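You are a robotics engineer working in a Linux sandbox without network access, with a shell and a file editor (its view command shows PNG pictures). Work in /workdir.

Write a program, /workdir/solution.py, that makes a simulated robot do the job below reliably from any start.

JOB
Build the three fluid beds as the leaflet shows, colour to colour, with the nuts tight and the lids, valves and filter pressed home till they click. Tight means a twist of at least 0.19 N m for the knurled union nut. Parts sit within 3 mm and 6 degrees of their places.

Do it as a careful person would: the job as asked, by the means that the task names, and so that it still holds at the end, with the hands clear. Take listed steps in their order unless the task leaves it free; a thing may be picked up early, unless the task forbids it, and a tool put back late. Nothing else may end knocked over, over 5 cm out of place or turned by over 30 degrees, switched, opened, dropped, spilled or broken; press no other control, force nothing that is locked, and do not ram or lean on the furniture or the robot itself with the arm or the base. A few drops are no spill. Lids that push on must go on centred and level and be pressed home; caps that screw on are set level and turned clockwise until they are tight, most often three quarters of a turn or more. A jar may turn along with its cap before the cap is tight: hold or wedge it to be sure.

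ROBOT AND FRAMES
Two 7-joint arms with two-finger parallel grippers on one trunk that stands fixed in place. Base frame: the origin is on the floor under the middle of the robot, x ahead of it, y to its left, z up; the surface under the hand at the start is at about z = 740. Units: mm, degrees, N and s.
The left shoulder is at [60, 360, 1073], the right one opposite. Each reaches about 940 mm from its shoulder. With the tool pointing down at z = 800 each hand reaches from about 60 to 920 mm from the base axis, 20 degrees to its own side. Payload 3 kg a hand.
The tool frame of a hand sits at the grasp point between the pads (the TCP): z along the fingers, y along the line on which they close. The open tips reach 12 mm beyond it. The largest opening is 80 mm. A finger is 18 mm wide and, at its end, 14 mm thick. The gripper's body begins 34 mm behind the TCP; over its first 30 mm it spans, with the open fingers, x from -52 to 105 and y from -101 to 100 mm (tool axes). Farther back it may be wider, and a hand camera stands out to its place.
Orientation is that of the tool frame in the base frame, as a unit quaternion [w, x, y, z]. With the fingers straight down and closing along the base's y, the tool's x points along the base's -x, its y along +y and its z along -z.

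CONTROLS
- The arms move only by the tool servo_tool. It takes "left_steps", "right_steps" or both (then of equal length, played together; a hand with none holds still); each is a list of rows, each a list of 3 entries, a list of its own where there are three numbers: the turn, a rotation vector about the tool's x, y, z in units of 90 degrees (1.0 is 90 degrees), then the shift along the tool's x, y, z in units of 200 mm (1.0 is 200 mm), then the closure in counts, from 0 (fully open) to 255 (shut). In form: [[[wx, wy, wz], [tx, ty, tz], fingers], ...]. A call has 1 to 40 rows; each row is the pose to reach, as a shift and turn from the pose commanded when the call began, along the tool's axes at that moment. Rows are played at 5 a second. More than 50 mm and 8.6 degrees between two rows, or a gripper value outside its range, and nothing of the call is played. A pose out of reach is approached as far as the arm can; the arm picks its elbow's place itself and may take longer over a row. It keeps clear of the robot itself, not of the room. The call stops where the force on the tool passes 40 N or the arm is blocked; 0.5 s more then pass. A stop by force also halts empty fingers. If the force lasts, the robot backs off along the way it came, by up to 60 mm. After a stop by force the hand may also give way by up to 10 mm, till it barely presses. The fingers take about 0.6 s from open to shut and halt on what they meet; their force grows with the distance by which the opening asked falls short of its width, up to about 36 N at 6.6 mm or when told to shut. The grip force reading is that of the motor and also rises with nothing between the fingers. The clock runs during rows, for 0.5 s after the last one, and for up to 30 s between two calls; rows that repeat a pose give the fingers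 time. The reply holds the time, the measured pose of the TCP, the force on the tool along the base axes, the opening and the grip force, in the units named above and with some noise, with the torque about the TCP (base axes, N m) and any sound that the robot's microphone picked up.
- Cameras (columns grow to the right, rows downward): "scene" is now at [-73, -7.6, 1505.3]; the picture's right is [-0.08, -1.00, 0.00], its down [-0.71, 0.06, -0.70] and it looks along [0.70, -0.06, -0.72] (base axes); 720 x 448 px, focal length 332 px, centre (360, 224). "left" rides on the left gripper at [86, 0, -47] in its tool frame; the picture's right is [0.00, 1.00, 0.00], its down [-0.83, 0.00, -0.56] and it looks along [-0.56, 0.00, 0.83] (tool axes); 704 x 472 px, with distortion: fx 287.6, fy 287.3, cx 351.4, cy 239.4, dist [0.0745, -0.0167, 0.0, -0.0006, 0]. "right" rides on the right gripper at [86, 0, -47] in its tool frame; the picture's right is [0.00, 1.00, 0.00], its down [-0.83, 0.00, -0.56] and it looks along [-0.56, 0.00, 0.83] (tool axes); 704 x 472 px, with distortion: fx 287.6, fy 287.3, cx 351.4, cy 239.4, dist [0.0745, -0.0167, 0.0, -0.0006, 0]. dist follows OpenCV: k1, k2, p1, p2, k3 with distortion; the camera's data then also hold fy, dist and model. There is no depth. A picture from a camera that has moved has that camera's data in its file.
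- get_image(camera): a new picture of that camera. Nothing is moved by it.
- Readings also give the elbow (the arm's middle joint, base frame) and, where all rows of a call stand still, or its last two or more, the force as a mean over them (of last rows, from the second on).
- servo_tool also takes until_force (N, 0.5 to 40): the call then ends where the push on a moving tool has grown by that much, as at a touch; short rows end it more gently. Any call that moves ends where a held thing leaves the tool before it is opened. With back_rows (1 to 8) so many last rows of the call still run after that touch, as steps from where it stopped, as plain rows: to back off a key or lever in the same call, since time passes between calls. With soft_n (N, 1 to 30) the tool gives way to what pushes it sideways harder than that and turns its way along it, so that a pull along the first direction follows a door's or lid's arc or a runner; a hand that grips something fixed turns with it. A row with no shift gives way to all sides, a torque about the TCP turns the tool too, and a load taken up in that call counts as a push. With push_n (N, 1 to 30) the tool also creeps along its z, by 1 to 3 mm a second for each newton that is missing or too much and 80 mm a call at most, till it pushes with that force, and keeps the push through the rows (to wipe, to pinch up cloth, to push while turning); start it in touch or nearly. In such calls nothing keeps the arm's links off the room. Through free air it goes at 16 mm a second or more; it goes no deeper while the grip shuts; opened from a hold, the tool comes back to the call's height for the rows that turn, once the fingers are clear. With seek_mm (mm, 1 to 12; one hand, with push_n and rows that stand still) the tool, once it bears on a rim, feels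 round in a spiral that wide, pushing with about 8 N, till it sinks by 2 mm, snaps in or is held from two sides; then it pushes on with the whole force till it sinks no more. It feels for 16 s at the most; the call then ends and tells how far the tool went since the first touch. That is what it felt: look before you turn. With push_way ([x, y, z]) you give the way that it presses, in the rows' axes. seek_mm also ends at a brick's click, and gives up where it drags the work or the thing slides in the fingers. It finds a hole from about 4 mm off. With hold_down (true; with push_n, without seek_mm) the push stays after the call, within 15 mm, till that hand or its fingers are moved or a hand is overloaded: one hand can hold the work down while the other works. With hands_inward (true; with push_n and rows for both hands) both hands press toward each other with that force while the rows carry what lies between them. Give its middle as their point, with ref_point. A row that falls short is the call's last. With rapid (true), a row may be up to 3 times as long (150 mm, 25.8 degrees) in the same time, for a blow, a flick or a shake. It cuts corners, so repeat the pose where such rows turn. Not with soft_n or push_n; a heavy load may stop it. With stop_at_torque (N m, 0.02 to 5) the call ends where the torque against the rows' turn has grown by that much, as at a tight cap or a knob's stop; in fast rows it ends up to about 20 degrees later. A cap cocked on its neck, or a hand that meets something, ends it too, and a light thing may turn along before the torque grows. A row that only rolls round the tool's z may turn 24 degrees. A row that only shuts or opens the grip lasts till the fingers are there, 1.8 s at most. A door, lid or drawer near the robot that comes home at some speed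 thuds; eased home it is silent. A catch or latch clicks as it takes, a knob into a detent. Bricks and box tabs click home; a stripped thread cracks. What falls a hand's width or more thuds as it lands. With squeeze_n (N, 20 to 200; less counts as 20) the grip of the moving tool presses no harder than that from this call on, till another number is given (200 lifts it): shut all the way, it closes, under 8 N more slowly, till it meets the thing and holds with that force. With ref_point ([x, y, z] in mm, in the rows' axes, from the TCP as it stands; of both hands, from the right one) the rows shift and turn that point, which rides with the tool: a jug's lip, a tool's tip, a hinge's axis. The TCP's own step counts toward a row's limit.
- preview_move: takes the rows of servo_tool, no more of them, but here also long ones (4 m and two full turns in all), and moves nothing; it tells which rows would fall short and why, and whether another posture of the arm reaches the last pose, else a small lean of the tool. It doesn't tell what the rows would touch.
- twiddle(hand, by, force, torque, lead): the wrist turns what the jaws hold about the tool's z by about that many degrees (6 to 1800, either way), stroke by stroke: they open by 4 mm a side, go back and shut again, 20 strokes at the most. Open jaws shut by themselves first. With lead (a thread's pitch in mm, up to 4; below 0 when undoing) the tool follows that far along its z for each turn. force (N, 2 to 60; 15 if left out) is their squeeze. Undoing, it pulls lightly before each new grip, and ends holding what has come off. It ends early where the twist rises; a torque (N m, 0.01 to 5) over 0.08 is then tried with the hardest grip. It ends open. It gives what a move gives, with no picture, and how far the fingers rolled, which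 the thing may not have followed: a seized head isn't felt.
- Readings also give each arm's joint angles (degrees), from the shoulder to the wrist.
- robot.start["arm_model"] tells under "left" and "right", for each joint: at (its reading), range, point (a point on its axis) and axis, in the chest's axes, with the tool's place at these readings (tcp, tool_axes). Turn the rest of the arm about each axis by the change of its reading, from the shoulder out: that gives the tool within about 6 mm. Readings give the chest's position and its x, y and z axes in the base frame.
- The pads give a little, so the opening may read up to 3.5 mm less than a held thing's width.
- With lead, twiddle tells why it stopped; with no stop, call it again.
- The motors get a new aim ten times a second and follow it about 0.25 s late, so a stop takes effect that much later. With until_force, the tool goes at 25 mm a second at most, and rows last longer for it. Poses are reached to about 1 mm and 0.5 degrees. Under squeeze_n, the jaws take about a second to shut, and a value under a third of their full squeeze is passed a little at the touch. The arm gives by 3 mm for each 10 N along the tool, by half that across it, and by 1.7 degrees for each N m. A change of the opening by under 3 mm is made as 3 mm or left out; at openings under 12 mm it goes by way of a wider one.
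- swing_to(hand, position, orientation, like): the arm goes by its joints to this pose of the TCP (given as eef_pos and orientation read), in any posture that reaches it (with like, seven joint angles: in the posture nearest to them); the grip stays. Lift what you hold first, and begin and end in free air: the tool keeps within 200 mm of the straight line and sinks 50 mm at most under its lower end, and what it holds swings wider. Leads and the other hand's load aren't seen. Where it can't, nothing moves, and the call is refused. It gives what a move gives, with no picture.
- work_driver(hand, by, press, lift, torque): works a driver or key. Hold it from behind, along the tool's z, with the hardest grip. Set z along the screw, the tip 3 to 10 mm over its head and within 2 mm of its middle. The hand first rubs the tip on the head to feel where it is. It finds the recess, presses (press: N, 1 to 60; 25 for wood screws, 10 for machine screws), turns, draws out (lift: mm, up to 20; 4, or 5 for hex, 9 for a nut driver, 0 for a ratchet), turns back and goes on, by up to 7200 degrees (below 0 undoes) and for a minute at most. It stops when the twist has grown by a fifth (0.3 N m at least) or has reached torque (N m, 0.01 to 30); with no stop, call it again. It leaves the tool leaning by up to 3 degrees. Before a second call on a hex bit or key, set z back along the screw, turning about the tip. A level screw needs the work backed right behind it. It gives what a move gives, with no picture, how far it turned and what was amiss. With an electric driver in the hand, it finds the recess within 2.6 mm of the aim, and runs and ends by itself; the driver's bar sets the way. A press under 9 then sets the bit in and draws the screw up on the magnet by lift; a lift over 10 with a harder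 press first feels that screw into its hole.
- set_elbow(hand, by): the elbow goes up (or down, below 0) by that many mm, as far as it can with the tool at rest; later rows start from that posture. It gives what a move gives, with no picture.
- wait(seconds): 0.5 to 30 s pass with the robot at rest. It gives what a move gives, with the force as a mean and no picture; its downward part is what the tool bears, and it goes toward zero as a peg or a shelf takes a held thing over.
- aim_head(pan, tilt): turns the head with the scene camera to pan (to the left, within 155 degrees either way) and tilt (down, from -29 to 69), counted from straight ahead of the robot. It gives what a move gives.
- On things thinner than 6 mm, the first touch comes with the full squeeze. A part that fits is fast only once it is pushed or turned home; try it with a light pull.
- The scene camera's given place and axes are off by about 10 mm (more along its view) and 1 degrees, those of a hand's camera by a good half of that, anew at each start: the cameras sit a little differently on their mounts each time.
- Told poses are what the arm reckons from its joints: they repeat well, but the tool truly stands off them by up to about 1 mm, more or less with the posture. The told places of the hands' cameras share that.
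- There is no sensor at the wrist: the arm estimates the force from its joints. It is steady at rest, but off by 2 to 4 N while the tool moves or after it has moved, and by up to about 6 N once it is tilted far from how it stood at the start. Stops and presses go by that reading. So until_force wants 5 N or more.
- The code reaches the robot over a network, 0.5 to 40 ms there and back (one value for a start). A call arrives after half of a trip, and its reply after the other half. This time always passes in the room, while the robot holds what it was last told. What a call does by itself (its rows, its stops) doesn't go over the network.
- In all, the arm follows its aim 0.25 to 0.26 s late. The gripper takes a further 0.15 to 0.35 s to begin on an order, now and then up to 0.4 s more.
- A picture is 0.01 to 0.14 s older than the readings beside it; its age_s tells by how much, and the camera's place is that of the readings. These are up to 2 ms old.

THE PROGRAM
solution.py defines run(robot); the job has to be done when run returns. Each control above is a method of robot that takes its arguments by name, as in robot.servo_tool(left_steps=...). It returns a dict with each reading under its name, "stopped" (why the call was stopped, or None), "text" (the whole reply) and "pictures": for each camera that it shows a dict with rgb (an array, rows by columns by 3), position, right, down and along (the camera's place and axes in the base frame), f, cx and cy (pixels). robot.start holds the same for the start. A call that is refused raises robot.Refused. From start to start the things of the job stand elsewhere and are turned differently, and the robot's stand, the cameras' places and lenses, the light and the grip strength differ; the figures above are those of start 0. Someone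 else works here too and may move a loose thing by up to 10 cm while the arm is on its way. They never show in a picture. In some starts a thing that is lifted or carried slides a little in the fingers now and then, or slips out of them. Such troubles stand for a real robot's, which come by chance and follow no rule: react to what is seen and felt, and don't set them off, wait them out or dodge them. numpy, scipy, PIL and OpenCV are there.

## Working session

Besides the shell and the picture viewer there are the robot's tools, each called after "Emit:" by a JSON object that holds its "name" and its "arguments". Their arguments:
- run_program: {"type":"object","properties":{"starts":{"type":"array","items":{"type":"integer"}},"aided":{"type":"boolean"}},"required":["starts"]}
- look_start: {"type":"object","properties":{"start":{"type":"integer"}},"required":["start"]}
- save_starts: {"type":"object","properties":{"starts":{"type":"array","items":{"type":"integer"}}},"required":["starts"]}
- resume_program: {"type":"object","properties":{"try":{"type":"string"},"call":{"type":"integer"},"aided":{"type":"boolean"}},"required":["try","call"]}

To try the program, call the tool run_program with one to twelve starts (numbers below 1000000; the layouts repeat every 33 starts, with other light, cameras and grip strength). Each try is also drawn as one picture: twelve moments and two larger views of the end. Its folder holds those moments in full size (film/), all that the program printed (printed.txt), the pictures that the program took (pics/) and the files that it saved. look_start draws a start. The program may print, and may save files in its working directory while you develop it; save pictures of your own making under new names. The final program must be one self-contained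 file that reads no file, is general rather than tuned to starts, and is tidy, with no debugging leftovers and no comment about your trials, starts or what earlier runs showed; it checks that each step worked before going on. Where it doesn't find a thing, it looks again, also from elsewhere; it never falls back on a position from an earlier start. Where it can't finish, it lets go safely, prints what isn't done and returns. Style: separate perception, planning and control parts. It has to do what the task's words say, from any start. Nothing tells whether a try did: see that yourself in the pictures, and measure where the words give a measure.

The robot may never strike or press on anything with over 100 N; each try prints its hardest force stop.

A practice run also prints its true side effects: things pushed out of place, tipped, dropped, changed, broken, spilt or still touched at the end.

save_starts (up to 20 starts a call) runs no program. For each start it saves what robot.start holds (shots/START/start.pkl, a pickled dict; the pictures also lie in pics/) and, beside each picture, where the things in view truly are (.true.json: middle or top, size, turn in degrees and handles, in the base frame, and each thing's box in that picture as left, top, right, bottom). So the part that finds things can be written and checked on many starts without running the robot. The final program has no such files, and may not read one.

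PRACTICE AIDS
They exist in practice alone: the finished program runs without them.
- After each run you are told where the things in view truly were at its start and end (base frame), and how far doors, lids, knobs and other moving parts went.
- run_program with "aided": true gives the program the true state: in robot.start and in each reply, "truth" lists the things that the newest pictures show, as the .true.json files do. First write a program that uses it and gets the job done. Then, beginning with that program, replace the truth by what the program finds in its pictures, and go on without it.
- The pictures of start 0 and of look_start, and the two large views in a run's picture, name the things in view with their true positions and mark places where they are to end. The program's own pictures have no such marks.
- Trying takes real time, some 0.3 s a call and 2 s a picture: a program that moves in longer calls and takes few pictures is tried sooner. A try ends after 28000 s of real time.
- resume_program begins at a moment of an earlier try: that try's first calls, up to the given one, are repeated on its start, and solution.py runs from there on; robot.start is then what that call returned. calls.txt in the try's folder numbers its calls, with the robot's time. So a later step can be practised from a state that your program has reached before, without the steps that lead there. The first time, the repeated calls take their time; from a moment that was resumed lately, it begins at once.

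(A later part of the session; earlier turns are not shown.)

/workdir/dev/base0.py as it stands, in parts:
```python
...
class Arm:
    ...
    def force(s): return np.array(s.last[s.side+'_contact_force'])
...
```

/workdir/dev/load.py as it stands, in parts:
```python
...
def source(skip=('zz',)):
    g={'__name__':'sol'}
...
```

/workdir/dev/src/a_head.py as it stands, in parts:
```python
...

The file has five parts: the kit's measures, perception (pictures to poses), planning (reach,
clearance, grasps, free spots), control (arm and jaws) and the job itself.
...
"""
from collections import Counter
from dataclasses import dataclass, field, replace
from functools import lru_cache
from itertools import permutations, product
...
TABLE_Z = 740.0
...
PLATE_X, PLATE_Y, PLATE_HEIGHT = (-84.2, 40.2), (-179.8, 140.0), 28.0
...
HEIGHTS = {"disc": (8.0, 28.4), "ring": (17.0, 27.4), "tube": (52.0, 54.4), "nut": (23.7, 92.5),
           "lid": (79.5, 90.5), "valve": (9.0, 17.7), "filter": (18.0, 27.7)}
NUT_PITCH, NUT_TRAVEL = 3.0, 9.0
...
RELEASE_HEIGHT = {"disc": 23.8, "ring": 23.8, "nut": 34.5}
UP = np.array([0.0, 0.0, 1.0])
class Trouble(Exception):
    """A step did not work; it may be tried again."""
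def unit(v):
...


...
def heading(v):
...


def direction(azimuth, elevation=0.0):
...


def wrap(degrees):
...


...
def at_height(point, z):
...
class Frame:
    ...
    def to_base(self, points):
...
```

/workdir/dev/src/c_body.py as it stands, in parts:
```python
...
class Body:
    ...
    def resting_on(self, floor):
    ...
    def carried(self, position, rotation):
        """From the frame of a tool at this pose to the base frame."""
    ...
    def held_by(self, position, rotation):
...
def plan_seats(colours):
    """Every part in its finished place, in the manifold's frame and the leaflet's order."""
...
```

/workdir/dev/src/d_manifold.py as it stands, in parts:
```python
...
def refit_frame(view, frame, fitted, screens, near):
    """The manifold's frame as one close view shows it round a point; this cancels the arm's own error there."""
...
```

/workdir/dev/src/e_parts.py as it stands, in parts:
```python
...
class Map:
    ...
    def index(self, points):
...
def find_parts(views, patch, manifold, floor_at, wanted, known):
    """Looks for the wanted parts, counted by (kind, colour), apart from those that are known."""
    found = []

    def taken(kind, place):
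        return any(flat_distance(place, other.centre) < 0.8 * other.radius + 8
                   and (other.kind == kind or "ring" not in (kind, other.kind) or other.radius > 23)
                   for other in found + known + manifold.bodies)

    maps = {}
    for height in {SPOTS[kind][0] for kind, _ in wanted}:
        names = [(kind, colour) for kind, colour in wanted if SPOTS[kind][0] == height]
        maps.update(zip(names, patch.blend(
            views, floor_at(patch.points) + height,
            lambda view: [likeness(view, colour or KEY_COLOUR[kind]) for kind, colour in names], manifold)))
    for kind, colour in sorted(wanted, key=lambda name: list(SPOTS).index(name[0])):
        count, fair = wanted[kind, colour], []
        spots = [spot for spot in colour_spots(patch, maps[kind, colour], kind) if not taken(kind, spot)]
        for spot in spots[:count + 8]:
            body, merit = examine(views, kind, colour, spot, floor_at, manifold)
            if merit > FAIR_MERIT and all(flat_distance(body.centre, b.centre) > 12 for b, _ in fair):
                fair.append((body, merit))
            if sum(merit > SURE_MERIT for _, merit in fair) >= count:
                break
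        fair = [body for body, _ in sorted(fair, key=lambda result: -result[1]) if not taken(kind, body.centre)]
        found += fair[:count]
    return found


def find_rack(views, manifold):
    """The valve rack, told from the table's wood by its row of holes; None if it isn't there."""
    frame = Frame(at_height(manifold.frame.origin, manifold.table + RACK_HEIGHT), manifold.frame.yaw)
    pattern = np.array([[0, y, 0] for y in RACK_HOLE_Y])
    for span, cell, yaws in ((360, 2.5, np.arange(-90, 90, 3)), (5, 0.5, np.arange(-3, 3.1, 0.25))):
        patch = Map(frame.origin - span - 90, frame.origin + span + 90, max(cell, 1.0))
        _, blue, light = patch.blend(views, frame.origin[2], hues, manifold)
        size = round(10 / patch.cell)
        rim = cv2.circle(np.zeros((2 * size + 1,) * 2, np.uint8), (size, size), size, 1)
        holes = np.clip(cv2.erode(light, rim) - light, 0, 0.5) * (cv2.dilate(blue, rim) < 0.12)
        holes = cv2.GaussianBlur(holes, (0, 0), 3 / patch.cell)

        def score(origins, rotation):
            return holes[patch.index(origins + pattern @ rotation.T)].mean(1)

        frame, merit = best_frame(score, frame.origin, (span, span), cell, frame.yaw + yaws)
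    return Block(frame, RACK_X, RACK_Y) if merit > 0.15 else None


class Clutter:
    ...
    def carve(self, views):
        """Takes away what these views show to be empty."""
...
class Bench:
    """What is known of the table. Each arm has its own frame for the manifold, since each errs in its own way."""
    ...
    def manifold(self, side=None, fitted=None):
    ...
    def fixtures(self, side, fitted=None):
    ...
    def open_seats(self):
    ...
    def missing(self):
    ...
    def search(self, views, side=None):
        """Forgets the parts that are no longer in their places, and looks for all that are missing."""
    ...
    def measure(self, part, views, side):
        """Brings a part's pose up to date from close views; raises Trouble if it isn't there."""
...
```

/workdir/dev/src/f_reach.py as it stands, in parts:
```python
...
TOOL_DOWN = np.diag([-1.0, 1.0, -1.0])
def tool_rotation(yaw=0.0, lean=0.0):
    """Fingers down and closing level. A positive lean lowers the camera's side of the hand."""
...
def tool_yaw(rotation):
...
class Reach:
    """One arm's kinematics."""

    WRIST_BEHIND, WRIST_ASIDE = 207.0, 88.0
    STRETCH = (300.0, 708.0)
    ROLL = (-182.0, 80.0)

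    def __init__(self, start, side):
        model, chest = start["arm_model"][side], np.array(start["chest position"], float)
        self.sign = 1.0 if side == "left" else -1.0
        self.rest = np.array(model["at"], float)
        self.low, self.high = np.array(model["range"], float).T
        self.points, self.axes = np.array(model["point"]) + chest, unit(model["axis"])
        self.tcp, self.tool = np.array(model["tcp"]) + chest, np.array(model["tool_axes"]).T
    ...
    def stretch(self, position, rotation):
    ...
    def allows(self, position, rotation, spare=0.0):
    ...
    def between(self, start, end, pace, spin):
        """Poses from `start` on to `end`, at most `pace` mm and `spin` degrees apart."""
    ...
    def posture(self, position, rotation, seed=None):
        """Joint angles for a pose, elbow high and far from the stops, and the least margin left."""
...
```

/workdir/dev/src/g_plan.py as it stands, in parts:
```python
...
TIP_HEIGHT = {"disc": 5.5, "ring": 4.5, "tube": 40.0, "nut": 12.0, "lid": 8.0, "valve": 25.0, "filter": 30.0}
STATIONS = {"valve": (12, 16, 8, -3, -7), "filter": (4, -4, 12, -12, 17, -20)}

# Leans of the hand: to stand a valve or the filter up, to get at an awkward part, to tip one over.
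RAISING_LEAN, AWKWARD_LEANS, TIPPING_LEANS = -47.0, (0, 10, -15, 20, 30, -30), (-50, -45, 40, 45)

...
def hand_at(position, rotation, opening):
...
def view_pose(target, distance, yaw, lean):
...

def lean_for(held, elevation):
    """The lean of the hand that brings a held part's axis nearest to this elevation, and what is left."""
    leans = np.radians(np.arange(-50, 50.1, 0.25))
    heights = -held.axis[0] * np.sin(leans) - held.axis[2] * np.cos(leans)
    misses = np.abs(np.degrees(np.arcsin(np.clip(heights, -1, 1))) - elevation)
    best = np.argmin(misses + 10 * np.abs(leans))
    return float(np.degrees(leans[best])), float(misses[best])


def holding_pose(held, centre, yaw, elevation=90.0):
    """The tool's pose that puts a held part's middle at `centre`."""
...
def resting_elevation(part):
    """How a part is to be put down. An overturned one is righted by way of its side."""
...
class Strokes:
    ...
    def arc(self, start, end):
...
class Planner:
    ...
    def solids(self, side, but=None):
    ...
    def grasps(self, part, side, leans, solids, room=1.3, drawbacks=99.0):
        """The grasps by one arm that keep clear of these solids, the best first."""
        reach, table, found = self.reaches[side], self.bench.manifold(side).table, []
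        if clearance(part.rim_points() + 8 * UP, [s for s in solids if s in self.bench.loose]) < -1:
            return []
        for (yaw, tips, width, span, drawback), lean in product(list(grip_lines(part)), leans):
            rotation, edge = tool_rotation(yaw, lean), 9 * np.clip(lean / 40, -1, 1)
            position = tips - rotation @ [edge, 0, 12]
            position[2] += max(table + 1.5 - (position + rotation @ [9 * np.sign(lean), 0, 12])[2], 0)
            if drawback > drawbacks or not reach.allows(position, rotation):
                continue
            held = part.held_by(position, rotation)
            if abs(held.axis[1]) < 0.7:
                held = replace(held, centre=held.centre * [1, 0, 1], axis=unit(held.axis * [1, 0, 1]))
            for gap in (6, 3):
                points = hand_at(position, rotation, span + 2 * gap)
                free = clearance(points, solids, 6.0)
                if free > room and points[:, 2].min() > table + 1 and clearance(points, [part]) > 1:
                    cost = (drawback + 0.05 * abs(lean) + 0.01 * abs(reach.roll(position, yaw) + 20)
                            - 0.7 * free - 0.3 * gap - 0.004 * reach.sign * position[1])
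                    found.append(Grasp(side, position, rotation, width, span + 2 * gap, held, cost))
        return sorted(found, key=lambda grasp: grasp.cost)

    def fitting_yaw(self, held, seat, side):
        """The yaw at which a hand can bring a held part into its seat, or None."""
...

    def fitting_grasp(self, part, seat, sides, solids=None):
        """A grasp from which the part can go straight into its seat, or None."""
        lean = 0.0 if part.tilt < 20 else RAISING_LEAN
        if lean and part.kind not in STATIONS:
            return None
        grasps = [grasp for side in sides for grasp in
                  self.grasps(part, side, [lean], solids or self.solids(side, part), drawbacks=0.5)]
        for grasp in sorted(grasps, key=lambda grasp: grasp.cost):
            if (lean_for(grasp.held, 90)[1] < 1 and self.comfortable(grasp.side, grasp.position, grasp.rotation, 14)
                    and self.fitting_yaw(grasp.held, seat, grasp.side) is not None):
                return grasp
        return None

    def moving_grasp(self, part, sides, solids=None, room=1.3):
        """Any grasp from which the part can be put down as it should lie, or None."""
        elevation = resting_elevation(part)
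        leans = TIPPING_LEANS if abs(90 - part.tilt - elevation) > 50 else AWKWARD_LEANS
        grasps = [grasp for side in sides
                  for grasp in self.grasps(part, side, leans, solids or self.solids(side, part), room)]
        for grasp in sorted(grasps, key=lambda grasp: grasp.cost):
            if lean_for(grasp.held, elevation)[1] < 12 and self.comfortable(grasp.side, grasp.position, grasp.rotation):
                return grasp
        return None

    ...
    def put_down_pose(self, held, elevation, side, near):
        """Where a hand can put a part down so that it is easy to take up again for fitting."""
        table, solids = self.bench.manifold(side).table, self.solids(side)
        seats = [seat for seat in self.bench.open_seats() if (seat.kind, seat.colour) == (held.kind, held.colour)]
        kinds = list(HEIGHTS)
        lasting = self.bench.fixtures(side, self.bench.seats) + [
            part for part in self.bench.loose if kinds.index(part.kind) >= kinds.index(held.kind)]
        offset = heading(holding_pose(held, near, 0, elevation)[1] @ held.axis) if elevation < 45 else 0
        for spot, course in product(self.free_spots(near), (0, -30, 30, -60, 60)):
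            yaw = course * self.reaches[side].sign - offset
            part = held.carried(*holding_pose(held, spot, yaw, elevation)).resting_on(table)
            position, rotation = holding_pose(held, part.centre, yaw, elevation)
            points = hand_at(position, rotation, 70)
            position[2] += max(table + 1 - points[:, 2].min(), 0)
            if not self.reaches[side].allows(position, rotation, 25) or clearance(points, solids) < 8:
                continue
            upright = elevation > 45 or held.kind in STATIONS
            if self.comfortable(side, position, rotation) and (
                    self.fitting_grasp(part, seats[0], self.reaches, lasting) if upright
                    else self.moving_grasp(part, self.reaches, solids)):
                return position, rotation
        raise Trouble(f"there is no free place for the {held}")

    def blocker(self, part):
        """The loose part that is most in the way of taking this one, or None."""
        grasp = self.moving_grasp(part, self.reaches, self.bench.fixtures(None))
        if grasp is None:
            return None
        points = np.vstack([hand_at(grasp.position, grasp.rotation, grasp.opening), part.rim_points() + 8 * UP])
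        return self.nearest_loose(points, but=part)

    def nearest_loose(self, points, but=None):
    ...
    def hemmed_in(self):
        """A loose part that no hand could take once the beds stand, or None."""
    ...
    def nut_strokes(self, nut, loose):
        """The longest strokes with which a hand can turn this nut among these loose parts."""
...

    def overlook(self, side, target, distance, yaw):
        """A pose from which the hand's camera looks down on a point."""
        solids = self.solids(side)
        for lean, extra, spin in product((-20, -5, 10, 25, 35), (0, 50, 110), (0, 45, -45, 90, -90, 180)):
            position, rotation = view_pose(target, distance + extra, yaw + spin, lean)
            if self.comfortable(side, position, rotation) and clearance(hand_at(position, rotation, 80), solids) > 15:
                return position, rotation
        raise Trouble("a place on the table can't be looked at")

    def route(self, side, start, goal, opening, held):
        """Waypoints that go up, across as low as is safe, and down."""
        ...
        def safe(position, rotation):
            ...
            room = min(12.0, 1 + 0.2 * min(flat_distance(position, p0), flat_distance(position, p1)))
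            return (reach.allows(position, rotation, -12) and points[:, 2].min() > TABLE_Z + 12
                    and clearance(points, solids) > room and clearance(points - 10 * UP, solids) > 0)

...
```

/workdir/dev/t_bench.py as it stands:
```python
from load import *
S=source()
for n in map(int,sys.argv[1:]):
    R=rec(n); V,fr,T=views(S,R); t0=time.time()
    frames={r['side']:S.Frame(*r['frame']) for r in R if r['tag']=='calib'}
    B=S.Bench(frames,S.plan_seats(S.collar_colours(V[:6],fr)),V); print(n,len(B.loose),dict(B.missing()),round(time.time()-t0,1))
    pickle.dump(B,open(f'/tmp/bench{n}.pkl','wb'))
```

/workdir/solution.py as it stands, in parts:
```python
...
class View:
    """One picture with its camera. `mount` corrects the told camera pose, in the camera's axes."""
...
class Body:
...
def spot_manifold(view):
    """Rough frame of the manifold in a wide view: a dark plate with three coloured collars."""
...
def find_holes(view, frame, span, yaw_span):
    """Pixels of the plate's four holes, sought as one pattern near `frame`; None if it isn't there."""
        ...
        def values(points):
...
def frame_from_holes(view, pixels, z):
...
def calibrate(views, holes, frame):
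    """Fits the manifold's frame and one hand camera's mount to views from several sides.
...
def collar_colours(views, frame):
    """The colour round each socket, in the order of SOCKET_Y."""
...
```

```bash
cd /workdir/dev
cat > /tmp/t.py <<'EOF'
import sys; sys.path.insert(0,'/workdir/dev')
from load import *
S=source()
start=pickle.load(open('../shots/0/start.pkl','rb')); r=S.Reach(start,'left')
print(r.low,r.high); print(r.points); print(r.axes)
rng=np.random.default_rng(0)
for x in (840,880,910,940,970):
  for lean in (0,10,20,30,45):
    p=np.array([x,300,757. if lean<40 else 790]); R=S.tool_rotation(-4,lean); q,m=r.posture(p,R)
    best=max((r.posture(p,R,rng.uniform(r.low,r.high)) for _ in range(14)),key=lambda t:t[1])
    print(x,lean,round(r.stretch(p,R)),q.round(),round(m),'|',best[0].round(),round(best[1]))
EOF
python /tmp/t.py
```

```text
[-164.  -99. -164.    6. -164.  -33. -209.] [164.  99. 164. 174. 164. 179. 119.]
[[  60.   360.1 1073.1]
 [  60.   360.1 1073.1]
 [  87.2  354.5 1387.9]
 [ 165.8  330.3 1380.7]
 [ 529.7  217.5 1285.2]
 [ 529.7  217.5 1285.2]
 [ 613.5  191.3 1178.1]]
[[ 0.    0.   -1.  ]
 [ 0.2   0.98  0.  ]
 [-0.09  0.02 -1.  ]
 [ 0.29  0.96 -0.01]
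 [-0.86  0.27  0.44]
 [ 0.3   0.95  0.  ]
 [ 0.   -0.    1.  ]]
840 0 703 [ 4. 71. -0. 51.  0. 58.  0.] 28 | [ 4. 71. -0. 51.  0. 58.  0.] 28
840 10 672 [ 5. 63. -0. 69.  0. 38.  0.] 36 | [ 4. 63.  0. 69. -0. 38.  1.] 36
840 20 647 [ 5. 60. -0. 79.  0. 21.  0.] 39 | [ 4. 60.  0. 79. -1. 21.  1.] 39
840 30 629 [ 5. 60. -0. 85.  0.  5.  0.] 38 | [ 5. 60. -1. 85.  2.  5. -1.] 38
840 45 607 [  5.  59.  -0.  92.   1. -15.  -0.] 18 | [ 18.  61.  -8.  74. 105.  -2. -93.] 31
880 0 742 [ 4. 77. -0. 40.  0. 60.  0.] -90 | [ 4. 87.  0. 22. -0. 70.  0.] -90
880 10 711 [ 4. 76. -0. 44.  0. 50.  0.] 23 | [ 4. 76. -0. 44.  0. 50.  0.] 23
880 20 686 [ 4. 69. -0. 62.  0. 29.  0.] 30 | [ 4. 69. -0. 62.  0. 29.  0.] 30
880 30 667 [ 4. 67. -0. 71.  0. 12.  0.] 32 | [ 4. 67.  0. 71. -0. 12.  1.] 32
880 45 645 [ 4. 64. -0. 80.  1. -9. -0.] 24 | [  4.  64.  -1.  79. -10.  -9.  10.] 24
910 0 772 [ 4. 77. -0. 40.  0. 58.  0.] -90 | [ 182. -108.  -12.   17. -168.   86. -358.] -90
910 10 741 [ 4. 81. -0. 35.  0. 53.  0.] -90 | [ 4. 85. -0. 28.  0. 56.  0.] -90
910 20 715 [ 4. 81. -0. 40.  0. 40.  0.] 18 | [ 4. 81.  0. 40. -0. 40.  0.] 18
910 30 696 [ 4. 74. -0. 56.  0. 20. -0.] 25 | [ 4. 74.  0. 56. -0. 20.  0.] 25
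910 45 674 [ 4. 70. -0. 68.  1. -3. -0.] 29 | [ 4. 70. -0. 68.  1. -3. -1.] 29
940 0 802 [ 4. 77. -0. 40.  0. 56. -0.] -90 | [  11.  111. -155.   32.  -23.  277.  167.] -90
940 10 770 [ 4. 79. -0. 40.  0. 47. -0.] -90 | [185. -93. 169.  14.  12.  60.  -1.] -90
940 20 744 [ 4. 90. -0. 22.  0. 47. -0.] -90 | [185. -95. 170.  13.  11.  50.  -1.] -90
940 30 725 [ 4. 95.  0. 17.  0. 37. -0.] -90 | [   4.  114. -179.   17. -181.   53.   -0.] -90
940 45 702 [ 4. 78.  0. 52.  0.  5. -0.] 21 | [ 4. 78. -0. 52.  1.  5. -1.] 21
970 0 831 [ 4. 77. -0. 40.  0. 54. -0.] -90 | [  14.   94.  -82.   22.  -89.  289. -191.] -90
970 10 800 [ 4. 79. -0. 40.  0. 45. -0.] -90 | [ 173.  -82. -157.   37.  -27.   51.    7.] -90
970 20 774 [ 4. 80.  0. 41.  0. 35. -0.] -90 | [ 170.  -99.  252.   23.   95.  -48. -165.] -90
970 30 754 [ 4. 98.  0. 13.  0. 37. -0.] -90 | [  3.  75.  -9.  55. -79. 351.  83.] -90
970 45 731 [ 4. 93.  0. 23.  0. 19. -1.] -90 | [   4.  119. -177.  385.  178.   40.   -1.] -90
```

```bash
cd /workdir/dev && python - <<'EOF'
s=open('src/g_plan.py').read()
s=s.replace('(0, 10, -15, 20, 30, -30), (-50','(0, 10, -15, 20, -30, -47), (-50')
s=s.replace('(0, -30, 30, -60, 60)):','(0, -30, 30, -60, -90, -120, -150)):')
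s=s.replace('product((-20, -5, 10, 25, 35), (0, 50, 110), (0, 45, -45, 90, -90, 180))','product((-20, -5, -35, 10, 25), (0, 50, 110), (0, 45, -45, 90, -90, 180))')
s=s.replace("- 0.7 * free - 0.3 * gap - 0.004 * reach.sign * position[1])","+ 0.1 * max(reach.stretch(position, rotation) - 690, 0)\n                            - 0.7 * free - 0.3 * gap - 0.004 * reach.sign * position[1])")
s=s.replace("reach.allows(position, rotation, -12)","reach.allows(position, rotation, -3)")
open('src/g_plan.py','w').write(s)
s=open('src/f_reach.py').read().replace('STRETCH = (300.0, 708.0)','STRETCH = (300.0, 712.0)').replace('ROLL = (-182.0, 80.0)','ROLL = (-192.0, 80.0)'); open('src/f_reach.py','w').write(s)
EOF
cat > src/h_arm.py <<'EOF'
# ======================================================================================
# Control
# ======================================================================================

class Arm:
    """One arm with its jaws and camera."""

    def __init__(self, robot, side):
        self.robot, self.side = robot, side
        self.reach = Reach(robot.start, side)
        self.mount = np.zeros(6)
        self.clicked = False
        self._take(robot.start)
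        self._aim_at_reading()
        self.opening = self.width

    @property
    def pose(self):
        return self.position, self.rotation

    def _take(self, reply):
        w, x, y, z = reply[self.side + "_orientation"]
        self.position = np.array(reply[self.side + "_eef_pos"], float)
        self.rotation = Rotation.from_quat([x, y, z, w]).as_matrix()
        self.force = np.array(reply[self.side + "_contact_force"], float)
        self.joints = np.array(reply[self.side + "_joint angles"], float)
        self.width = float(reply[self.side + "_width"])
        self.clicked |= bool(re.search(r"heard:.*(snap|click)", reply["text"]))

    def _aim_at_reading(self):
        self.aim, self.aim_rotation = self.position.copy(), self.rotation.copy()

    def _play(self, rows, **options):
        """Plays rows of (position, rotation, opening) in one call; gives why it stopped, or None."""
        steps = [[(Rotation.from_matrix(self.aim_rotation.T @ rotation).as_rotvec() / (np.pi / 2)).tolist(),
                  (self.aim_rotation.T @ (position - self.aim) / 200).tolist(),
                  int(np.clip(round(255 * (1 - opening / 80)), 0, 255))] for position, rotation, opening in rows]
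        reply = self.robot.servo_tool(**{self.side + "_steps": steps}, **options)
        self._take(reply)
        self.aim, self.aim_rotation, self.opening = rows[-1]
        stopped = reply["stopped"] or ("out of reach" if "out of reach" in reply["text"] else None)
        if stopped or np.linalg.norm(self.position - self.aim) > 3 + 0.6 * np.linalg.norm(self.force):
            self._aim_at_reading()
        return stopped

    def follow(self, waypoints, pace=35.0, rest=0, **options):
        """Goes straight from waypoint to waypoint, `pace` mm a row; gives why it stopped, or None."""
        poses = [(self.aim, self.aim_rotation)]
        for waypoint in waypoints:
            poses += self.reach.between(poses[-1], waypoint, pace, 8.0)
        rows = [(*pose, self.opening) for pose in poses[1:] + poses[-1:] * rest]
        while rows:
            count = 1
            while count < min(40, len(rows)) and np.trace(self.aim_rotation.T @ rows[count][1]) > -0.9:
                count += 1
            stopped = self._play(rows[:count], **options)
            if stopped:
                return stopped
            rows = rows[count:]
        return None

    def travel(self, waypoints, **options):
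        """A move that is expected to meet nothing."""
        stopped = self.follow(waypoints, **options)
        if stopped:
            raise Trouble(f"the {self.side} arm was stopped: {stopped}")

    def shift(self, by, **options):
        self.travel([(self.aim + by, self.aim_rotation)], **options)

    def settle(self, position, rotation, tolerance=0.25, pace=12.0):
        """Goes to a pose and corrects what the arm's friction leaves over."""
        gain = 1.0
        for _ in range(5):
            error = position - self.position
            twist = Rotation.from_matrix(rotation @ self.rotation.T).as_rotvec()
            if np.abs(error).max() < tolerance and np.degrees(np.linalg.norm(twist)) < 2 * tolerance:
                return
            self.travel([(self.aim + gain * error, Rotation.from_rotvec(gain * twist).as_matrix() @ self.aim_rotation)],
                        pace=pace, rest=2)
            gain = 0.7

    def lower(self, z, pace=3.0, force=7.0):
        """Goes straight down to z or to a touch; tells how far above z it ended."""
        goal = self.aim + (z - self.position[2]) * UP
        self.follow([(goal, self.aim_rotation)], pace=pace, rest=1, until_force=force)
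        return self.position[2] - z

    def press(self, force):
        """Bears down harder and harder, till something clicks or the force is reached."""
        for _ in range(12):
            if self.clicked or self.force[2] > force:
                break
            if self.follow([(self.aim - np.clip((force - self.force[2]) / 3, 1.5, 4) * UP, self.aim_rotation)], 2.0, 1):
                break
        self.relax()

    def relax(self):
        """Takes the push off without moving the tool much."""
        self.follow([(at_height(self.aim, max(self.aim[2], self.position[2])), self.aim_rotation)], pace=5.0)

    def jaws(self, opening, **options):
        self._play([(self.aim, self.aim_rotation, min(opening, 80.0))] * 3, **options)

    def stroke(self, back, forth, opening, torque):
        """Lets go, goes back along one arc, grips and turns along the other; tells whether the twist stopped it."""
        here = (self.aim, self.aim_rotation)
        stopped = self._play([(*pose, opening) for pose in [here, here] + back + back[-1:]] + [(*back[-1], 0)] * 2)
        if stopped:
            raise Trouble(f"the {self.side} arm was stopped: {stopped}")
        return self._play([(*pose, 0) for pose in forth], stop_at_torque=torque)

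    def take_posture(self, position, rotation):
        """Goes by the joints to a nearby pose in free air, and has the elbow well placed there."""
        x, y, z, w = Rotation.from_matrix(rotation).as_quat().tolist()
        try:
            self._take(self.robot.swing_to(hand=self.side, position=position.tolist(), orientation=[w, x, y, z],
                                           like=self.reach.posture(position, rotation)[0].tolist()))
        except self.robot.Refused:
            return
        self._aim_at_reading()

    def look(self):
        picture = self.robot.get_image(camera=self.side)["pictures"][self.side]
        return View(picture, self.mount, (*self.pose, self.width))
EOF
cat > src/i_job.py <<'EOF'
# ======================================================================================
# The job
# ======================================================================================

# Views of the manifold for a camera's calibration: yaw, lean, distance.
CALIBRATION_VIEWS = [(0, -20, 260), (35, -15, 200), (0, 15, 210), (-45, -15, 190), (-95, 0, 230), (-135, 0, 230)]
# Where each camera looks to cover its half of the table, in the manifold's frame.
SURVEY_SPOTS = {"left": [(-170, 60), (30, 60), (170, 60), (170, 310), (10, 310), (-170, 310)],
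                "right": [(-170, -160), (30, -160), (170, -160), (170, -400), (10, -400), (-170, -400)]}
# Sideways tries, in mm, when a part meets the rim of its seat.
FEELERS = [np.zeros(3)] + [radius * direction(azimuth) for radius, azimuth in
                           [(0.8, 0), (0.8, 180), (0.8, 90), (0.8, 270), (1.6, 0), (1.6, 180), (1.3, 45), (1.3, 135),
                            (1.3, 225), (1.3, 315), (2.4, 0), (2.4, 180), (1.6, 90), (1.6, 270)]]
SNAP_KINDS, SNAP_FORCE = ("lid", "valve", "filter"), 32.0
TIGHT_TORQUE = 0.5
ATTEMPTS = 7


class Job:
    def __init__(self, robot):
        self.robot = robot
        self.arms = {side: Arm(robot, side) for side in ("left", "right")}
        self.arm = None
        self.held = None
        self.bench = self.planner = None
        self.tight = []

    # ---------------------------------------------------------------- getting about

    def park(self, arm):
        home = np.array([400.0, 440.0 * arm.reach.sign, 1050.0])
        arm.follow([(at_height(arm.aim, max(arm.aim[2], 930.0)), arm.aim_rotation)])
        arm.follow([(np.minimum(arm.aim, [620.0, np.inf, np.inf]), arm.aim_rotation), (home, TOOL_DOWN)], pace=48.0)
        arm.take_posture(home, TOOL_DOWN)

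    def use(self, side):
        if self.arm not in (None, self.arms[side]):
            self.park(self.arm)
        self.arm = self.arms[side]
        return self.arm

    def go(self, position, rotation):
        arm = self.arm
        arm.travel(self.planner.route(arm.side, arm.pose, (position, rotation), arm.width, self.held),
                   pace=25.0 if self.held else 40.0, rest=1)

    def look_down(self, side, target, distance=190.0, yaw=0.0):
        self.use(side)
        self.go(*self.planner.overlook(side, target, distance, yaw))
        return self.arm.look()

    # ---------------------------------------------------------------- finding things

    def survey(self):
        for arm in self.arms.values():
            self.park(arm)
        rough = self.find_manifold()
        frames, views = {}, []
        for side in ("right", "left"):
            frames[side], close_views = self.calibrate_hand(self.use(side), rough)
            views += close_views
            for x, y in SURVEY_SPOTS[side]:
                views.append(self.look_from_high(frames[side].to_base([x, y, -PLATE_HEIGHT]), 300, 0, -20))
        seats = plan_seats(collar_colours(close_views, frames["left"]))
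        self.bench = Bench(frames, seats, views)
        self.planner = Planner(self.bench, {side: arm.reach for side, arm in self.arms.items()})
        self.find_missing()

    def find_manifold(self):
        for pan, tilt in ((0, 47), (-20, 42), (20, 52)):
            self.robot.aim_head(pan=pan, tilt=tilt)
            frame = spot_manifold(View(self.robot.get_image(camera="scene")["pictures"]["scene"]))
            if frame:
                return frame
        raise Trouble("the manifold is not to be seen")

    def look_from_high(self, target, distance, yaw, lean):
        poses = [view_pose(target, distance, yaw, lean + more) for more in range(0, 55, 5)]
        self.arm.follow([next((pose for pose in poses if self.arm.reach.allows(*pose, 8)), poses[-1])], rest=2)
        return self.arm.look()

    def calibrate_hand(self, arm, frame):
        views, holes = [], []
        for spin in (0, -15, 15):
            for yaw, lean, distance in CALIBRATION_VIEWS:
                view = self.look_from_high(frame.to_base([-35, -20, 0]), distance,
                                           frame.yaw + arm.reach.sign * (yaw + spin), lean)
                pixels = find_holes(view, frame, *((30, 2) if views else (60, 8)))
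                if pixels is not None:
                    frame = frame if views else frame_from_holes(view, pixels, frame.origin[2])
                    views, holes = views + [view], holes + [pixels]
            if len(views) >= 4:
                fitted, mount, quality = calibrate(views, holes, frame)
                if quality > 0.65:
                    arm.mount = mount
                    return fitted, views
                views, holes = [], []
        raise Trouble(f"the {arm.side} camera can't make out the manifold")

    def find_missing(self, near=None):
        """Looks for parts that aren't accounted for: round one place first, then all over the table."""
        bench = self.bench
        looks = [(self.arm.side, near, distance, yaw) for distance, yaw in ((260, 0), (300, -90 * self.arm.reach.sign))
                 if near is not None]
        looks += [(side, bench.frames[side].to_base([x + shift, y, 0]), 280, yaw * self.arms[side].reach.sign)
                  for shift, yaw in ((-40, -60), (20, -150))
                  for side in sorted(self.arms, key=lambda side: side != self.arm.side) for x, y in SURVEY_SPOTS[side]]
        views = []
        for side, target, distance, yaw in looks:
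            if not bench.missing():
                return
            try:
                views = views[-3:] + [self.look_down(side, at_height(target, TABLE_Z), distance, yaw)]
            except Trouble:
                continue
            bench.search(views, side)
        if bench.missing():
            raise Trouble("can't find: " + ", ".join(" ".join(name).strip() for name in bench.missing()))

    # ---------------------------------------------------------------- picking and putting down

    def take(self, part, plan):
        """Picks a part up. `plan(sides)` gives the grasp, anew after each closer look."""
        grasp = plan(self.arms)
        arm = self.use(grasp.side)
        arm.jaws(80)
        views = [self.look_down(arm.side, part.centre, yaw=tool_yaw(grasp.rotation))]
        self.bench.clutter.carve(views)
        for closer in (True, False):
            self.bench.measure(part, views, arm.side)
            grasp = plan([arm.side], grasp.rotation)
            if grasp is None:
                raise Trouble(f"the {part} can't be taken as planned")
            if closer or not np.allclose(grasp.rotation, arm.rotation, atol=0.1):
                self.go(at_height(grasp.position, max(part.top + 32, grasp.position[2] + 45)), grasp.rotation)
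            arm.jaws(grasp.opening)
            if closer:
                views.append(arm.look())
        self.grip(part, grasp)

    def grip(self, part, grasp):
        arm = self.arm
        arm.settle(at_height(grasp.position, arm.position[2]), grasp.rotation, tolerance=0.7)
        if arm.lower(grasp.position[2], pace=5.0) > 2.5:
            arm.shift(30 * UP)
            raise Trouble(f"the fingers met something beside the {part}")
        arm.relax()
        arm.settle(at_height(grasp.position, max(arm.position[2] - 0.5, grasp.position[2])), grasp.rotation, 0.5)
        self.bench.loose.remove(part)
        arm.jaws(RING_GRIP if part.kind == "ring" else 0, squeeze_n=200 if part.kind in SNAP_KINDS else 24)
        if abs(arm.width - grasp.width + 1) > 4.5:
            arm.jaws(grasp.opening)
            arm.shift(30 * UP)
            raise Trouble(f"the fingers missed the {part}")
        self.held = centred(part.held_by(*arm.pose))
        arm.shift(30 * UP, pace=12.0)

    def put_down(self, elevation):
        arm = self.arm
        position, rotation = self.planner.put_down_pose(self.held, elevation, arm.side, arm.position)
        self.go(position + 22 * UP, rotation)
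        arm.lower(position[2] + 0.3)
        arm.relax()
        self.bench.loose.append(self.held.carried(*arm.pose).resting_on(self.bench.manifold(arm.side).table))
        self.let_go(self.bench.loose[-1].top)

    def let_go(self, top):
        arm = self.arm
        arm.jaws(arm.width + 10)
        self.held = None
        arm.shift(max(top + 22 - arm.position[2], 15) * UP, pace=12.0)

    def set_aside(self, part, depth=0):
        """Moves a part to where it is easy to take, or else a part that is in its way."""
        if self.planner.moving_grasp(part, self.arms):
            self.take(part, partial(self.planner.moving_grasp, part))
            return self.put_down(resting_elevation(part))
        blocker = self.planner.blocker(part)
        if blocker is None or depth > 2:
            raise Trouble(f"no hand can get at the {part}")
        return self.set_aside(blocker, depth + 1)

    def fetch(self, seat):
        """Gets a part for this seat into a hand, held so that it can be fitted."""
        for _ in range(6):
            parts = [part for part in self.bench.loose if (part.kind, part.colour) == (seat.kind, seat.colour)]
            part = max(parts, key=lambda part: part.centre[1])
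            if self.planner.fitting_grasp(part, seat, self.arms):
                return self.take(part, partial(self.planner.fitting_grasp, part, seat))
            self.set_aside(part)
        raise Trouble(f"the {seat} can't be got hold of in the right way")

    # ---------------------------------------------------------------- fitting

    def line_up(self, seat):
        """Holds the part over its seat and measures both; gives the tool's pose for a height of the part."""
        arm, bench = self.arm, self.bench
        frame = bench.frames[arm.side]
        yaw = self.planner.fitting_yaw(self.held, seat, arm.side)
        self.go(*holding_pose(self.held, frame.to_base(at_height(seat.centre, HEIGHTS[seat.kind][1] + 16)), yaw))
        arm.shift(0 * UP, rest=1)
        view = arm.look()
        part = find_held(view, self.held.carried(*arm.pose), arm.rotation)
        if part is None:
            self.held = None
            raise Trouble(f"the {seat} is not in the fingers")
        self.held = part.held_by(*arm.pose)
        frame = refit_frame(view, frame, bench.fitted, [part], frame.to_base(seat.centre))
        return lambda height: holding_pose(self.held, frame.to_base(at_height(seat.centre, height)), yaw)

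    def insert(self, seat):
        arm, pose_at = self.arm, self.line_up(seat)
        home, mouth = HEIGHTS[seat.kind]
        depth = mouth - RELEASE_HEIGHT.get(seat.kind, home)
        above, rotation = pose_at(mouth + 3)
        arm.clicked = False
        for feeler in FEELERS:
            arm.settle(above + feeler, rotation)
            arm.lower(above[2] - 3 - depth - (0 if seat.kind in RELEASE_HEIGHT else 3), pace=4.0 if depth > 20 else 2.0)
            if above[2] - 3 - arm.position[2] > max(0.5 * depth, depth - 6):
                break
            arm.shift((above[2] - arm.aim[2]) * UP, pace=8.0)
        else:
            raise Trouble(f"the {seat} doesn't go into its seat")
        if seat.kind in SNAP_KINDS:
            arm.press(SNAP_FORCE)
        arm.relax()
        self.let_go(max(self.held.carried(*arm.pose).top, above[2] - 15))

    def fit(self, seat):
        self.fetch(seat)
        self.insert(seat)
        self.bench.fitted.append(replace(seat, centre=seat.centre + NUT_TRAVEL * UP * (seat.kind == "nut")))
        self.check(self.bench.fitted[-1])

    def check(self, body):
        self.look_down(self.arm.side, self.bench.frames[self.arm.side].to_base(body.centre), 150)

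    def tighten(self, nut):
        for _ in range(6):
            plan = self.planner.nut_strokes(nut, self.bench.loose)
            if plan.first - plan.last > 10:
                break
            self.set_aside(self.planner.nut_blocker(nut))
        arm, middle = self.use(plan.side), (plan.first + plan.last) / 2
        position, rotation = plan.pose(middle)
        arm.jaws(68, squeeze_n=200)
        self.go(position + 130 * UP, tool_rotation(middle, 25))
        arm.take_posture(position + 130 * UP, rotation)
        arm.settle(position + 70 * UP, rotation, 0.5, 20.0)
        if arm.lower(position[2], pace=5.0) > 3:
            raise Trouble("the hand met something beside a nut")
        yaw, turned, stops = middle, 0.0, 0
        try:
            while stops < 3 or turned < 360 * NUT_TRAVEL / NUT_PITCH:
                if turned > 2.2 * 360 * NUT_TRAVEL / NUT_PITCH:
                    raise Trouble("a nut doesn't come tight")
                drift = arm.aim - arm.position
                back, forth = ([(p + drift, r) for p, r in plan.arc(*ends)] for ends in ((yaw, plan.first), (plan.first, plan.last)))
                stops = stops + 1 if arm.stroke(back, forth, 66, TIGHT_TORQUE) else 0
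                yaw = middle + wrap(tool_yaw(arm.rotation) - middle)
                turned += max(plan.first - yaw, 5)
        finally:
            arm.jaws(68)
            arm.follow(plan.arc(yaw, middle) + [(position + 90 * UP, rotation)], pace=15.0)
        nut.centre = at_height(nut.centre, HEIGHTS["nut"][0])
        self.tight.append(nut)
        self.check(nut)

    def make_room(self):
        for _ in self.bench.seats:
            part = self.planner.hemmed_in()
            if part:
                self.set_aside(part)

    # ---------------------------------------------------------------- the whole

    def persist(self, step, *arguments):
        """Does a step; after a mishap it empties the hand, finds what was lost and tries again."""
        for remaining in range(ATTEMPTS - 1, -1, -1):
            try:
                if self.held:
                    self.put_down(resting_elevation(self.held.carried(*self.arm.pose)))
                self.find_missing(self.arm.position)
                return step(*arguments)
            except Trouble as trouble:
                print(f"Trying again: {trouble}." if remaining else f"Giving up: {trouble}.")
                if self.arm.width < 6:
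                    self.held = None
                if not remaining:
                    raise

    def build(self):
        self.survey()
        for kind in HEIGHTS:
            self.build_step(kind)

    def build_step(self, kind):
        if kind == "tube":
            self.persist(self.make_room)
        for seat in self.bench.open_seats():
            if seat.kind == kind:
                self.persist(self.fit, seat)
        for nut in self.bench.fitted:
            if nut.kind == "nut" and nut not in self.tight:
                self.persist(self.tighten, nut)


def run(robot):
    job = Job(robot)
    job.build()
    job.park(job.arm)
EOF
python - <<'EOF'
s=open('src/g_plan.py').read()
s=s.replace('''            held = part.held_by(position, rotation)
            if abs(held.axis[1]) < 0.7:
                held = replace(held, centre=held.centre * [1, 0, 1], axis=unit(held.axis * [1, 0, 1]))
''','''            held = centred(part.held_by(position, rotation))
''')
s=s.replace('''def lean_for''','''def centred(held):
    """How a part sits in the tool's frame once the pads have closed on it."""
    axis = held.axis if abs(held.axis[1]) > 0.7 else unit(held.axis * [1, 0, 1])
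    return replace(held, centre=held.centre * [1, 0, 1], axis=axis)


def by_cost(grasps, like):
    """Grasps from best to worst, in favour of those turned like the given rotation."""
    return sorted(grasps, key=lambda g: g.cost - (0 if like is None else np.trace(like.T @ g.rotation) > 2.97))


def lean_for''')
s=s.replace('''these solids, the best first."""''','''these solids."""''').replace('return sorted(found, key=lambda grasp: grasp.cost)','return found')
s=s.replace('sorted(grasps, key=lambda grasp: grasp.cost)','by_cost(grasps, like)')
s=s.replace('def fitting_grasp(self, part, seat, sides, solids=None)','def fitting_grasp(self, part, seat, sides, like=None, solids=None)').replace('def moving_grasp(self, part, sides, solids=None','def moving_grasp(self, part, sides, like=None, solids=None')
s=s.replace('self.reaches, lasting)','self.reaches, solids=lasting)').replace('self.moving_grasp(part, self.reaches, solids))','self.moving_grasp(part, self.reaches, solids=solids))').replace('self.reaches, self.bench.fixtures(None','self.reaches, solids=self.bench.fixtures(None')
s=s.replace('''    def overlook''','''    def nut_blocker(self, nut):
        plan = self.nut_strokes(nut, [])
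        yaw = self.bench.frames[plan.side].yaw
        part = self.nearest_loose(np.vstack([hand_at(*pose, 68) for pose in plan.arc(yaw + 14, yaw - 8)]))
        if part is None:
            raise Trouble("no hand can get at a nut")
        return part

    def overlook''')
s=s.replace('''STATIONS = {''','''RING_GRIP = 43.8  # The soft ring is held by a set opening, so that it stays round.
STATIONS = {''')
open('src/g_plan.py','w').write(s)
s=open('src/a_head.py').read().replace('from collections','import re\nfrom collections').replace('import lru_cache','import lru_cache, partial'); open('src/a_head.py','w').write(s)
s=open('src/e_parts.py').read()
s=s.replace('''def find_rack''','''def find_held(view, part, rotation):
    return part


def find_rack''',1)
open('src/e_parts.py','w').write(s)
EOF
echo "a_head c_body b_view b2_colour d_manifold e_parts f_reach g_plan h_arm i_job" > order.txt
cat > src/zz_debug.py <<'EOF'


# ---- dev only: logging, records, checkpoints
import pickle as _pk, time as _tm, traceback as _tb, copy as _cp
np.set_printoptions(precision=1, suppress=True, linewidth=200)
_NAME={'disc':'porous disc','ring':'sealing ring','tube':'powder tube','nut':'knurled union nut','lid':'dust lid','valve':'needle valve','filter':'air filter'}
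class _D: n=0; log=None; truth=[]; recs=[]; depth=0; job=None; clock=0; tag=''
def _L(*a): print(f'{_D.n:4d} {_D.clock:6.0f}',' '*_D.depth,*a,file=_D.log,flush=True)
class _Rob:
    def __init__(s,r): s.r=r; s.start=r.start; s.Refused=r.Refused
    def __getattr__(s,name):
        def f(**kw):
            _D.n+=1
            try: out=getattr(s.r,name)(**kw)
            except s.r.Refused as e: _L('REFUSED',name,e); raise
            _D.clock=out.get('clock',_D.clock)
            if name=='get_image': _D.truth=out.get('truth') or []; _D.pic=out['pictures'][kw['camera']]
            else:
                sd='left' if 'left_steps' in kw else 'right' if 'right_steps' in kw else kw.get('hand')
                if sd:
                    ex=[l for l in out['text'].split('\n') if 'heard' in l or 'reach' in l]
                    _L('  .',name[:5],sd[0],len(kw.get(sd+'_steps',[])),*[k[:7] for k in kw if k in('until_force','stop_at_torque')],np.array(out[sd+'_eef_pos']),'F',np.array(out[sd+'_contact_force']),'Mz',out[sd+'_moment'][2],'w',out[sd+'_width'],'q',np.array(out[sd+'_joint angles']).round().astype(int),'STOP '+out['stopped'] if out['stopped'] else '',*[e[-150:] for e in ex])
            return out
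        return f
def _true(b):
    c=[t for t in _D.truth if t['name']==_NAME[b.kind]]
    if not c: return ''
    t=min(c,key=lambda t:np.linalg.norm(b.centre-t['centre'])); return f"true {t['centre']} tilt {t.get('tilt')} err {b.centre-t['centre']}"
def _show(x): return f'{x} {x.centre} t{x.tilt:.0f} h{heading(x.axis):.0f}' if isinstance(x,Body) else str(x) if isinstance(x,(str,np.ndarray,float,int)) else ''
def _wrap(cls,name,after=None):
    f=getattr(cls,name)
    def g(self,*a,**k):
        _L(name,*map(_show,a)); _D.depth+=1; old=_D.tag
        if name!='look_down': _D.tag=name
        try:
            r=f(self,*a,**k)
            if after: after(self,r,*a)
            return r
        except Trouble as e:
            if not getattr(e,'seen',0): _L('TROUBLE',e); e.seen=1
            raise
        finally: _D.depth-=1; _D.tag=old
    setattr(cls,name,g)
def _state(j): return dict(n=_D.n,bench=j.bench,tight=j.tight,side=j.arm.side,arms={s:{k:v for k,v in a.__dict__.items() if k!='robot'} for s,a in j.arms.items()})
def _ckpt(j,*a):
    f=j.bench.clutter.field; j.bench.clutter.field=None
    _pk.dump(_plain(_state(j)),open(f'ck{_D.n}.pkl','wb')); j.bench.clutter.field=f; _L('CKPT',len(j.bench.fitted),len(j.tight))
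def _plain(x,memo=None):
    memo={} if memo is None else memo
    if isinstance(x,(Body,Frame,Block,Bench,Clutter,Map,Reach)):
        if id(x) not in memo: memo[id(x)]={'__c':type(x).__name__,**{k:_plain(v,memo) for k,v in x.__dict__.items()}}
        return memo[id(x)]
    if isinstance(x,dict): return {k:_plain(v,memo) for k,v in x.items()}
    if isinstance(x,list): return [_plain(v,memo) for v in x]
    return x
def _rich(x,memo=None):
    memo={} if memo is None else memo
    if isinstance(x,dict) and '__c' in x:
        if id(x) not in memo: o=memo[id(x)]=object.__new__(globals()[x['__c']]); o.__dict__.update({k:_rich(v,memo) for k,v in x.items() if k!='__c'})
        return memo[id(x)]
    if isinstance(x,dict): return {k:_rich(v,memo) for k,v in x.items()}
    if isinstance(x,list): return [_rich(v,memo) for v in x]
    return x
_look=Arm.look
def _look2(self):
    v=_look(self); j=_D.job; b=j.bench
    r=_plain(dict(n=_D.n,tag=_D.tag,side=self.side,pic={**_D.pic,'rgb':cv2.imencode('.png',v.rgb)[1]},mount=self.mount,tool=v.tool,truth=_D.truth,held=j.held,frame=b and b.frames[self.side],fitted=b and b.fitted,loose=b and b.loose))
    _pk.dump(r,open(f'v{_D.n:04d}.pkl','wb')); _L('  look',_D.tag); return v
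Arm.look=_look2
for _n in 'survey find_missing take put_down set_aside fit insert check tighten tamp'.split():
    if hasattr(Job,_n): _wrap(Job,_n)
_wrap(Job,'persist',_ckpt)
_wrap(Job,'grip',lambda j,r,p,g:_L('held',_show(j.held),'yaw',round(tool_yaw(g.rotation)),'lean',round(np.degrees(np.arcsin(-g.rotation[2,0]))),'open',round(g.opening)))
_wrap(Job,'line_up',lambda j,r,s:_L('lined',_show(j.held),_true(j.held.carried(*j.arm.pose)),'aim',j.held.carried(*r(s.centre[2])).centre,'nominal',j.bench.frames[j.arm.side].to_base(s.centre)))
_wrap(Bench,'measure',lambda b,r,p,*a:_L('->',_show(p),_true(p)))
_run=run; _init=Job.__init__
def _init2(self,robot): _D.job=self; _init(self,robot)
Job.__init__=_init2
def run(robot):
    _D.log=open('log.txt','w'); t0=_tm.time(); c0=_tm.process_time(); rob=_Rob(robot)
    try:
        if _RESUME:
            st=_rich(_pk.load(open(_RESUME,'rb'))); _D.n=st['n']
            def init(j,robot):
                _D.job=j; j.robot=robot; j.arms={}
                for s,d in st['arms'].items(): a=j.arms[s]=object.__new__(Arm); a.__dict__.update(d); a.robot=robot
                j.arm=j.arms[st['side']]; j.held=None; j.bench=st['bench']; j.tight=st['tight']; j.bench.clutter.carve([])
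                j.planner=Planner(j.bench,{s:a.reach for s,a in j.arms.items()})
            Job.__init__=init; Job.survey=lambda j:None
        if _UNTIL:
            bs=Job.build_step; ks=list(HEIGHTS)
            def step(j,kind):
                if ks.index(kind)>ks.index(_UNTIL): raise SystemError('until')
                bs(j,kind)
            Job.build_step=step
        _run(rob)
    except Exception: _L(_tb.format_exc()); print(_tb.format_exc()[-500:])
    finally: print('real',round(_tm.time()-t0),'cpu',round(_tm.process_time()-c0))
EOF
cat > build.sh <<'EOF'
#!/bin/bash
# build.sh            -> final solution.py ; build.sh dbg [resume.pkl|-] [until-kind] -> with logging
cd /workdir/dev
python - "$@" <<'PY'
import sys
a=sys.argv[1:]
s='\n\n\n'.join(open(f'src/{f}.py').read().strip('\n') for f in open('order.txt').read().split())+'\n'
if a:
    a+=['-','-']
    s+=f"\n_RESUME={None if a[1]=='-' else a[1]!r}\n_UNTIL={None if a[2]=='-' else a[2]!r}\n"+open('src/zz_debug.py').read()
compile(s,'solution.py','exec'); open('/workdir/solution.py','w').write(s); print(s.count('\n'),'lines')
PY
EOF
chmod +x build.sh; ./build.sh dbg
git add -A . >/dev/null 2>&1; git commit -qm wip >/dev/null 2>&1; timeout 300 python t_plan.py 9 10 1 & wait
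```

```text
1893 lines
9 12 dl dl dl rl rl rl hem [filter r l0 w55 c3>737,-286] tr [tube r l20 w40 c-5>837,-286] tr tr nl nr nr Nr50:8..-40 Nr50:8..-7 Nr38:40..-2 [lid l l-47 w47 c-3>837,294] ll ll ll [valve l l0 w17 c-6>717,294] vl-150/0 [valve l l-30 w14 c5>817,234] vl-150/0 [valve r l0 w17 c-6>817,-226] vr-210/0 fr-270/0
10 2 dl dl dl rl rl rr hem cannot take orange tube [ 936.09 -317.54  771.69]Traceback (most recent call last):
  File "/workdir/dev/t_plan.py", line 27, in <module>
    g=P.fitting_grasp(parts[0],seat,RE)
                      ~~~~~^^^
IndexError: list index out of range
```

Emit:
{"name": "run_program", "arguments": {"starts": [6], "aided": true}}

```text
start 6: the program ran to its end; ended at 456 s after 290 calls; force stops 0; side effects: none; picture: runs/014_start6/film.png
truly, at the start (base frame, mm): porous disc middle [515.0, 97.0, 745.0], turned -138.0 degrees; sealing ring middle [411.0, 113.0, 744.0], turned -13.0 degrees; powder tube middle [761.0, -228.0, 771.0], turned -17.0 degrees; porous disc middle [641.0, 466.0, 745.0], turned -92.0 degrees; sealing ring middle [840.0, 324.0, 744.0], turned 10.0 degrees; powder tube middle [559.0, -237.0, 771.0], turned -170.0 degrees; porous disc middle [477.0, 345.0, 745.0], turned 178.0 degrees; sealing ring middle [723.0, 246.0, 744.0], turned -3.0 degrees; powder tube middle [469.0, -101.0, 771.0], turned 1.0 degrees; knurled union nut middle [468.0, -375.0, 749.0], turned 138.0 degrees; dust lid middle [695.0, 150.0, 747.0], turned 42.0 degrees; needle valve middle [365.0, 46.0, 748.0], turned -152.0 degrees; knurled union nut middle [448.0, -16.0, 749.0], turned 47.0 degrees; dust lid middle [602.0, 309.0, 747.0], turned -67.0 degrees; needle valve middle [680.0, -146.0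, 748.0], turned 175.0 degrees; knurled union nut middle [764.0, -398.0, 749.0], turned -138.0 degrees
truly, at the end (base frame, mm): porous disc middle [627.0, -60.0, 776.0], turned -123.0 degrees; sealing ring middle [627.0, -60.0, 785.0], turned 47.0 degrees; powder tube middle [761.0, -228.0, 771.0], turned -17.0 degrees; porous disc middle [627.0, 130.0, 776.0], turned -76.0 degrees; sealing ring middle [627.0, 131.0, 785.0], turned 40.0 degrees; powder tube middle [559.0, -237.0, 771.0], turned -170.0 degrees; porous disc middle [627.0, 35.0, 776.0], turned -166.0 degrees; sealing ring middle [626.0, 34.0, 785.0], turned 24.0 degrees; powder tube middle [469.0, -101.0, 771.0], turned 1.0 degrees; knurled union nut middle [468.0, -375.0, 749.0], turned 138.0 degrees; dust lid middle [695.0, 150.0, 747.0], turned 42.0 degrees; needle valve middle [365.0, 46.0, 748.0], turned -152.0 degrees; knurled union nut middle [448.0, -16.0, 749.0], turned 47.0 degrees; dust lid middle [602.0, 309.0, 747.0], turned -67.0 degrees; needle valve middle [680.0, -146.0, 748.0], turned 175.0 degrees; knurled union nut middle [764.0, -398.0, 749.0], turned -138.0 degrees
Trying again: the purple tube is no longer where it was.
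Trying again: the purple tube is no longer where it was.
Trying again: the purple tube is no longer where it was.
Trying again: the purple tube is no longer where it was.
Trying again: the purple tube is no longer where it was.
Trying again: the purple tube is no longer where it was.
Giving up: the purple tube is no longer where it was.
, seat))
           ~~~~~~~~~^^^^^^^^^^^^^^^^^^^^^^^^^^^^^^^^^^^^^^^^^^^^^^^^^^^^^^^
  File "solution.py", line 1831, in g
    r=f(self,*a,**k)
  File "solution.py", line 1610, in take
    self.bench.measure(part, views, arm.side)
    ~~~~~~~~~~~~~~~~~~^^^^^^^^^^^^^^^^^^^^^^^
  File "solution.py", line 1831, in g
    r=f(self,*a,**k)
  File "solution.py", line 941, in measure
    raise Trouble(f"the {part} is no longer where it was")
<run_path>.Trouble: the purple tube is no longer where it was

real 459 cpu 138
```

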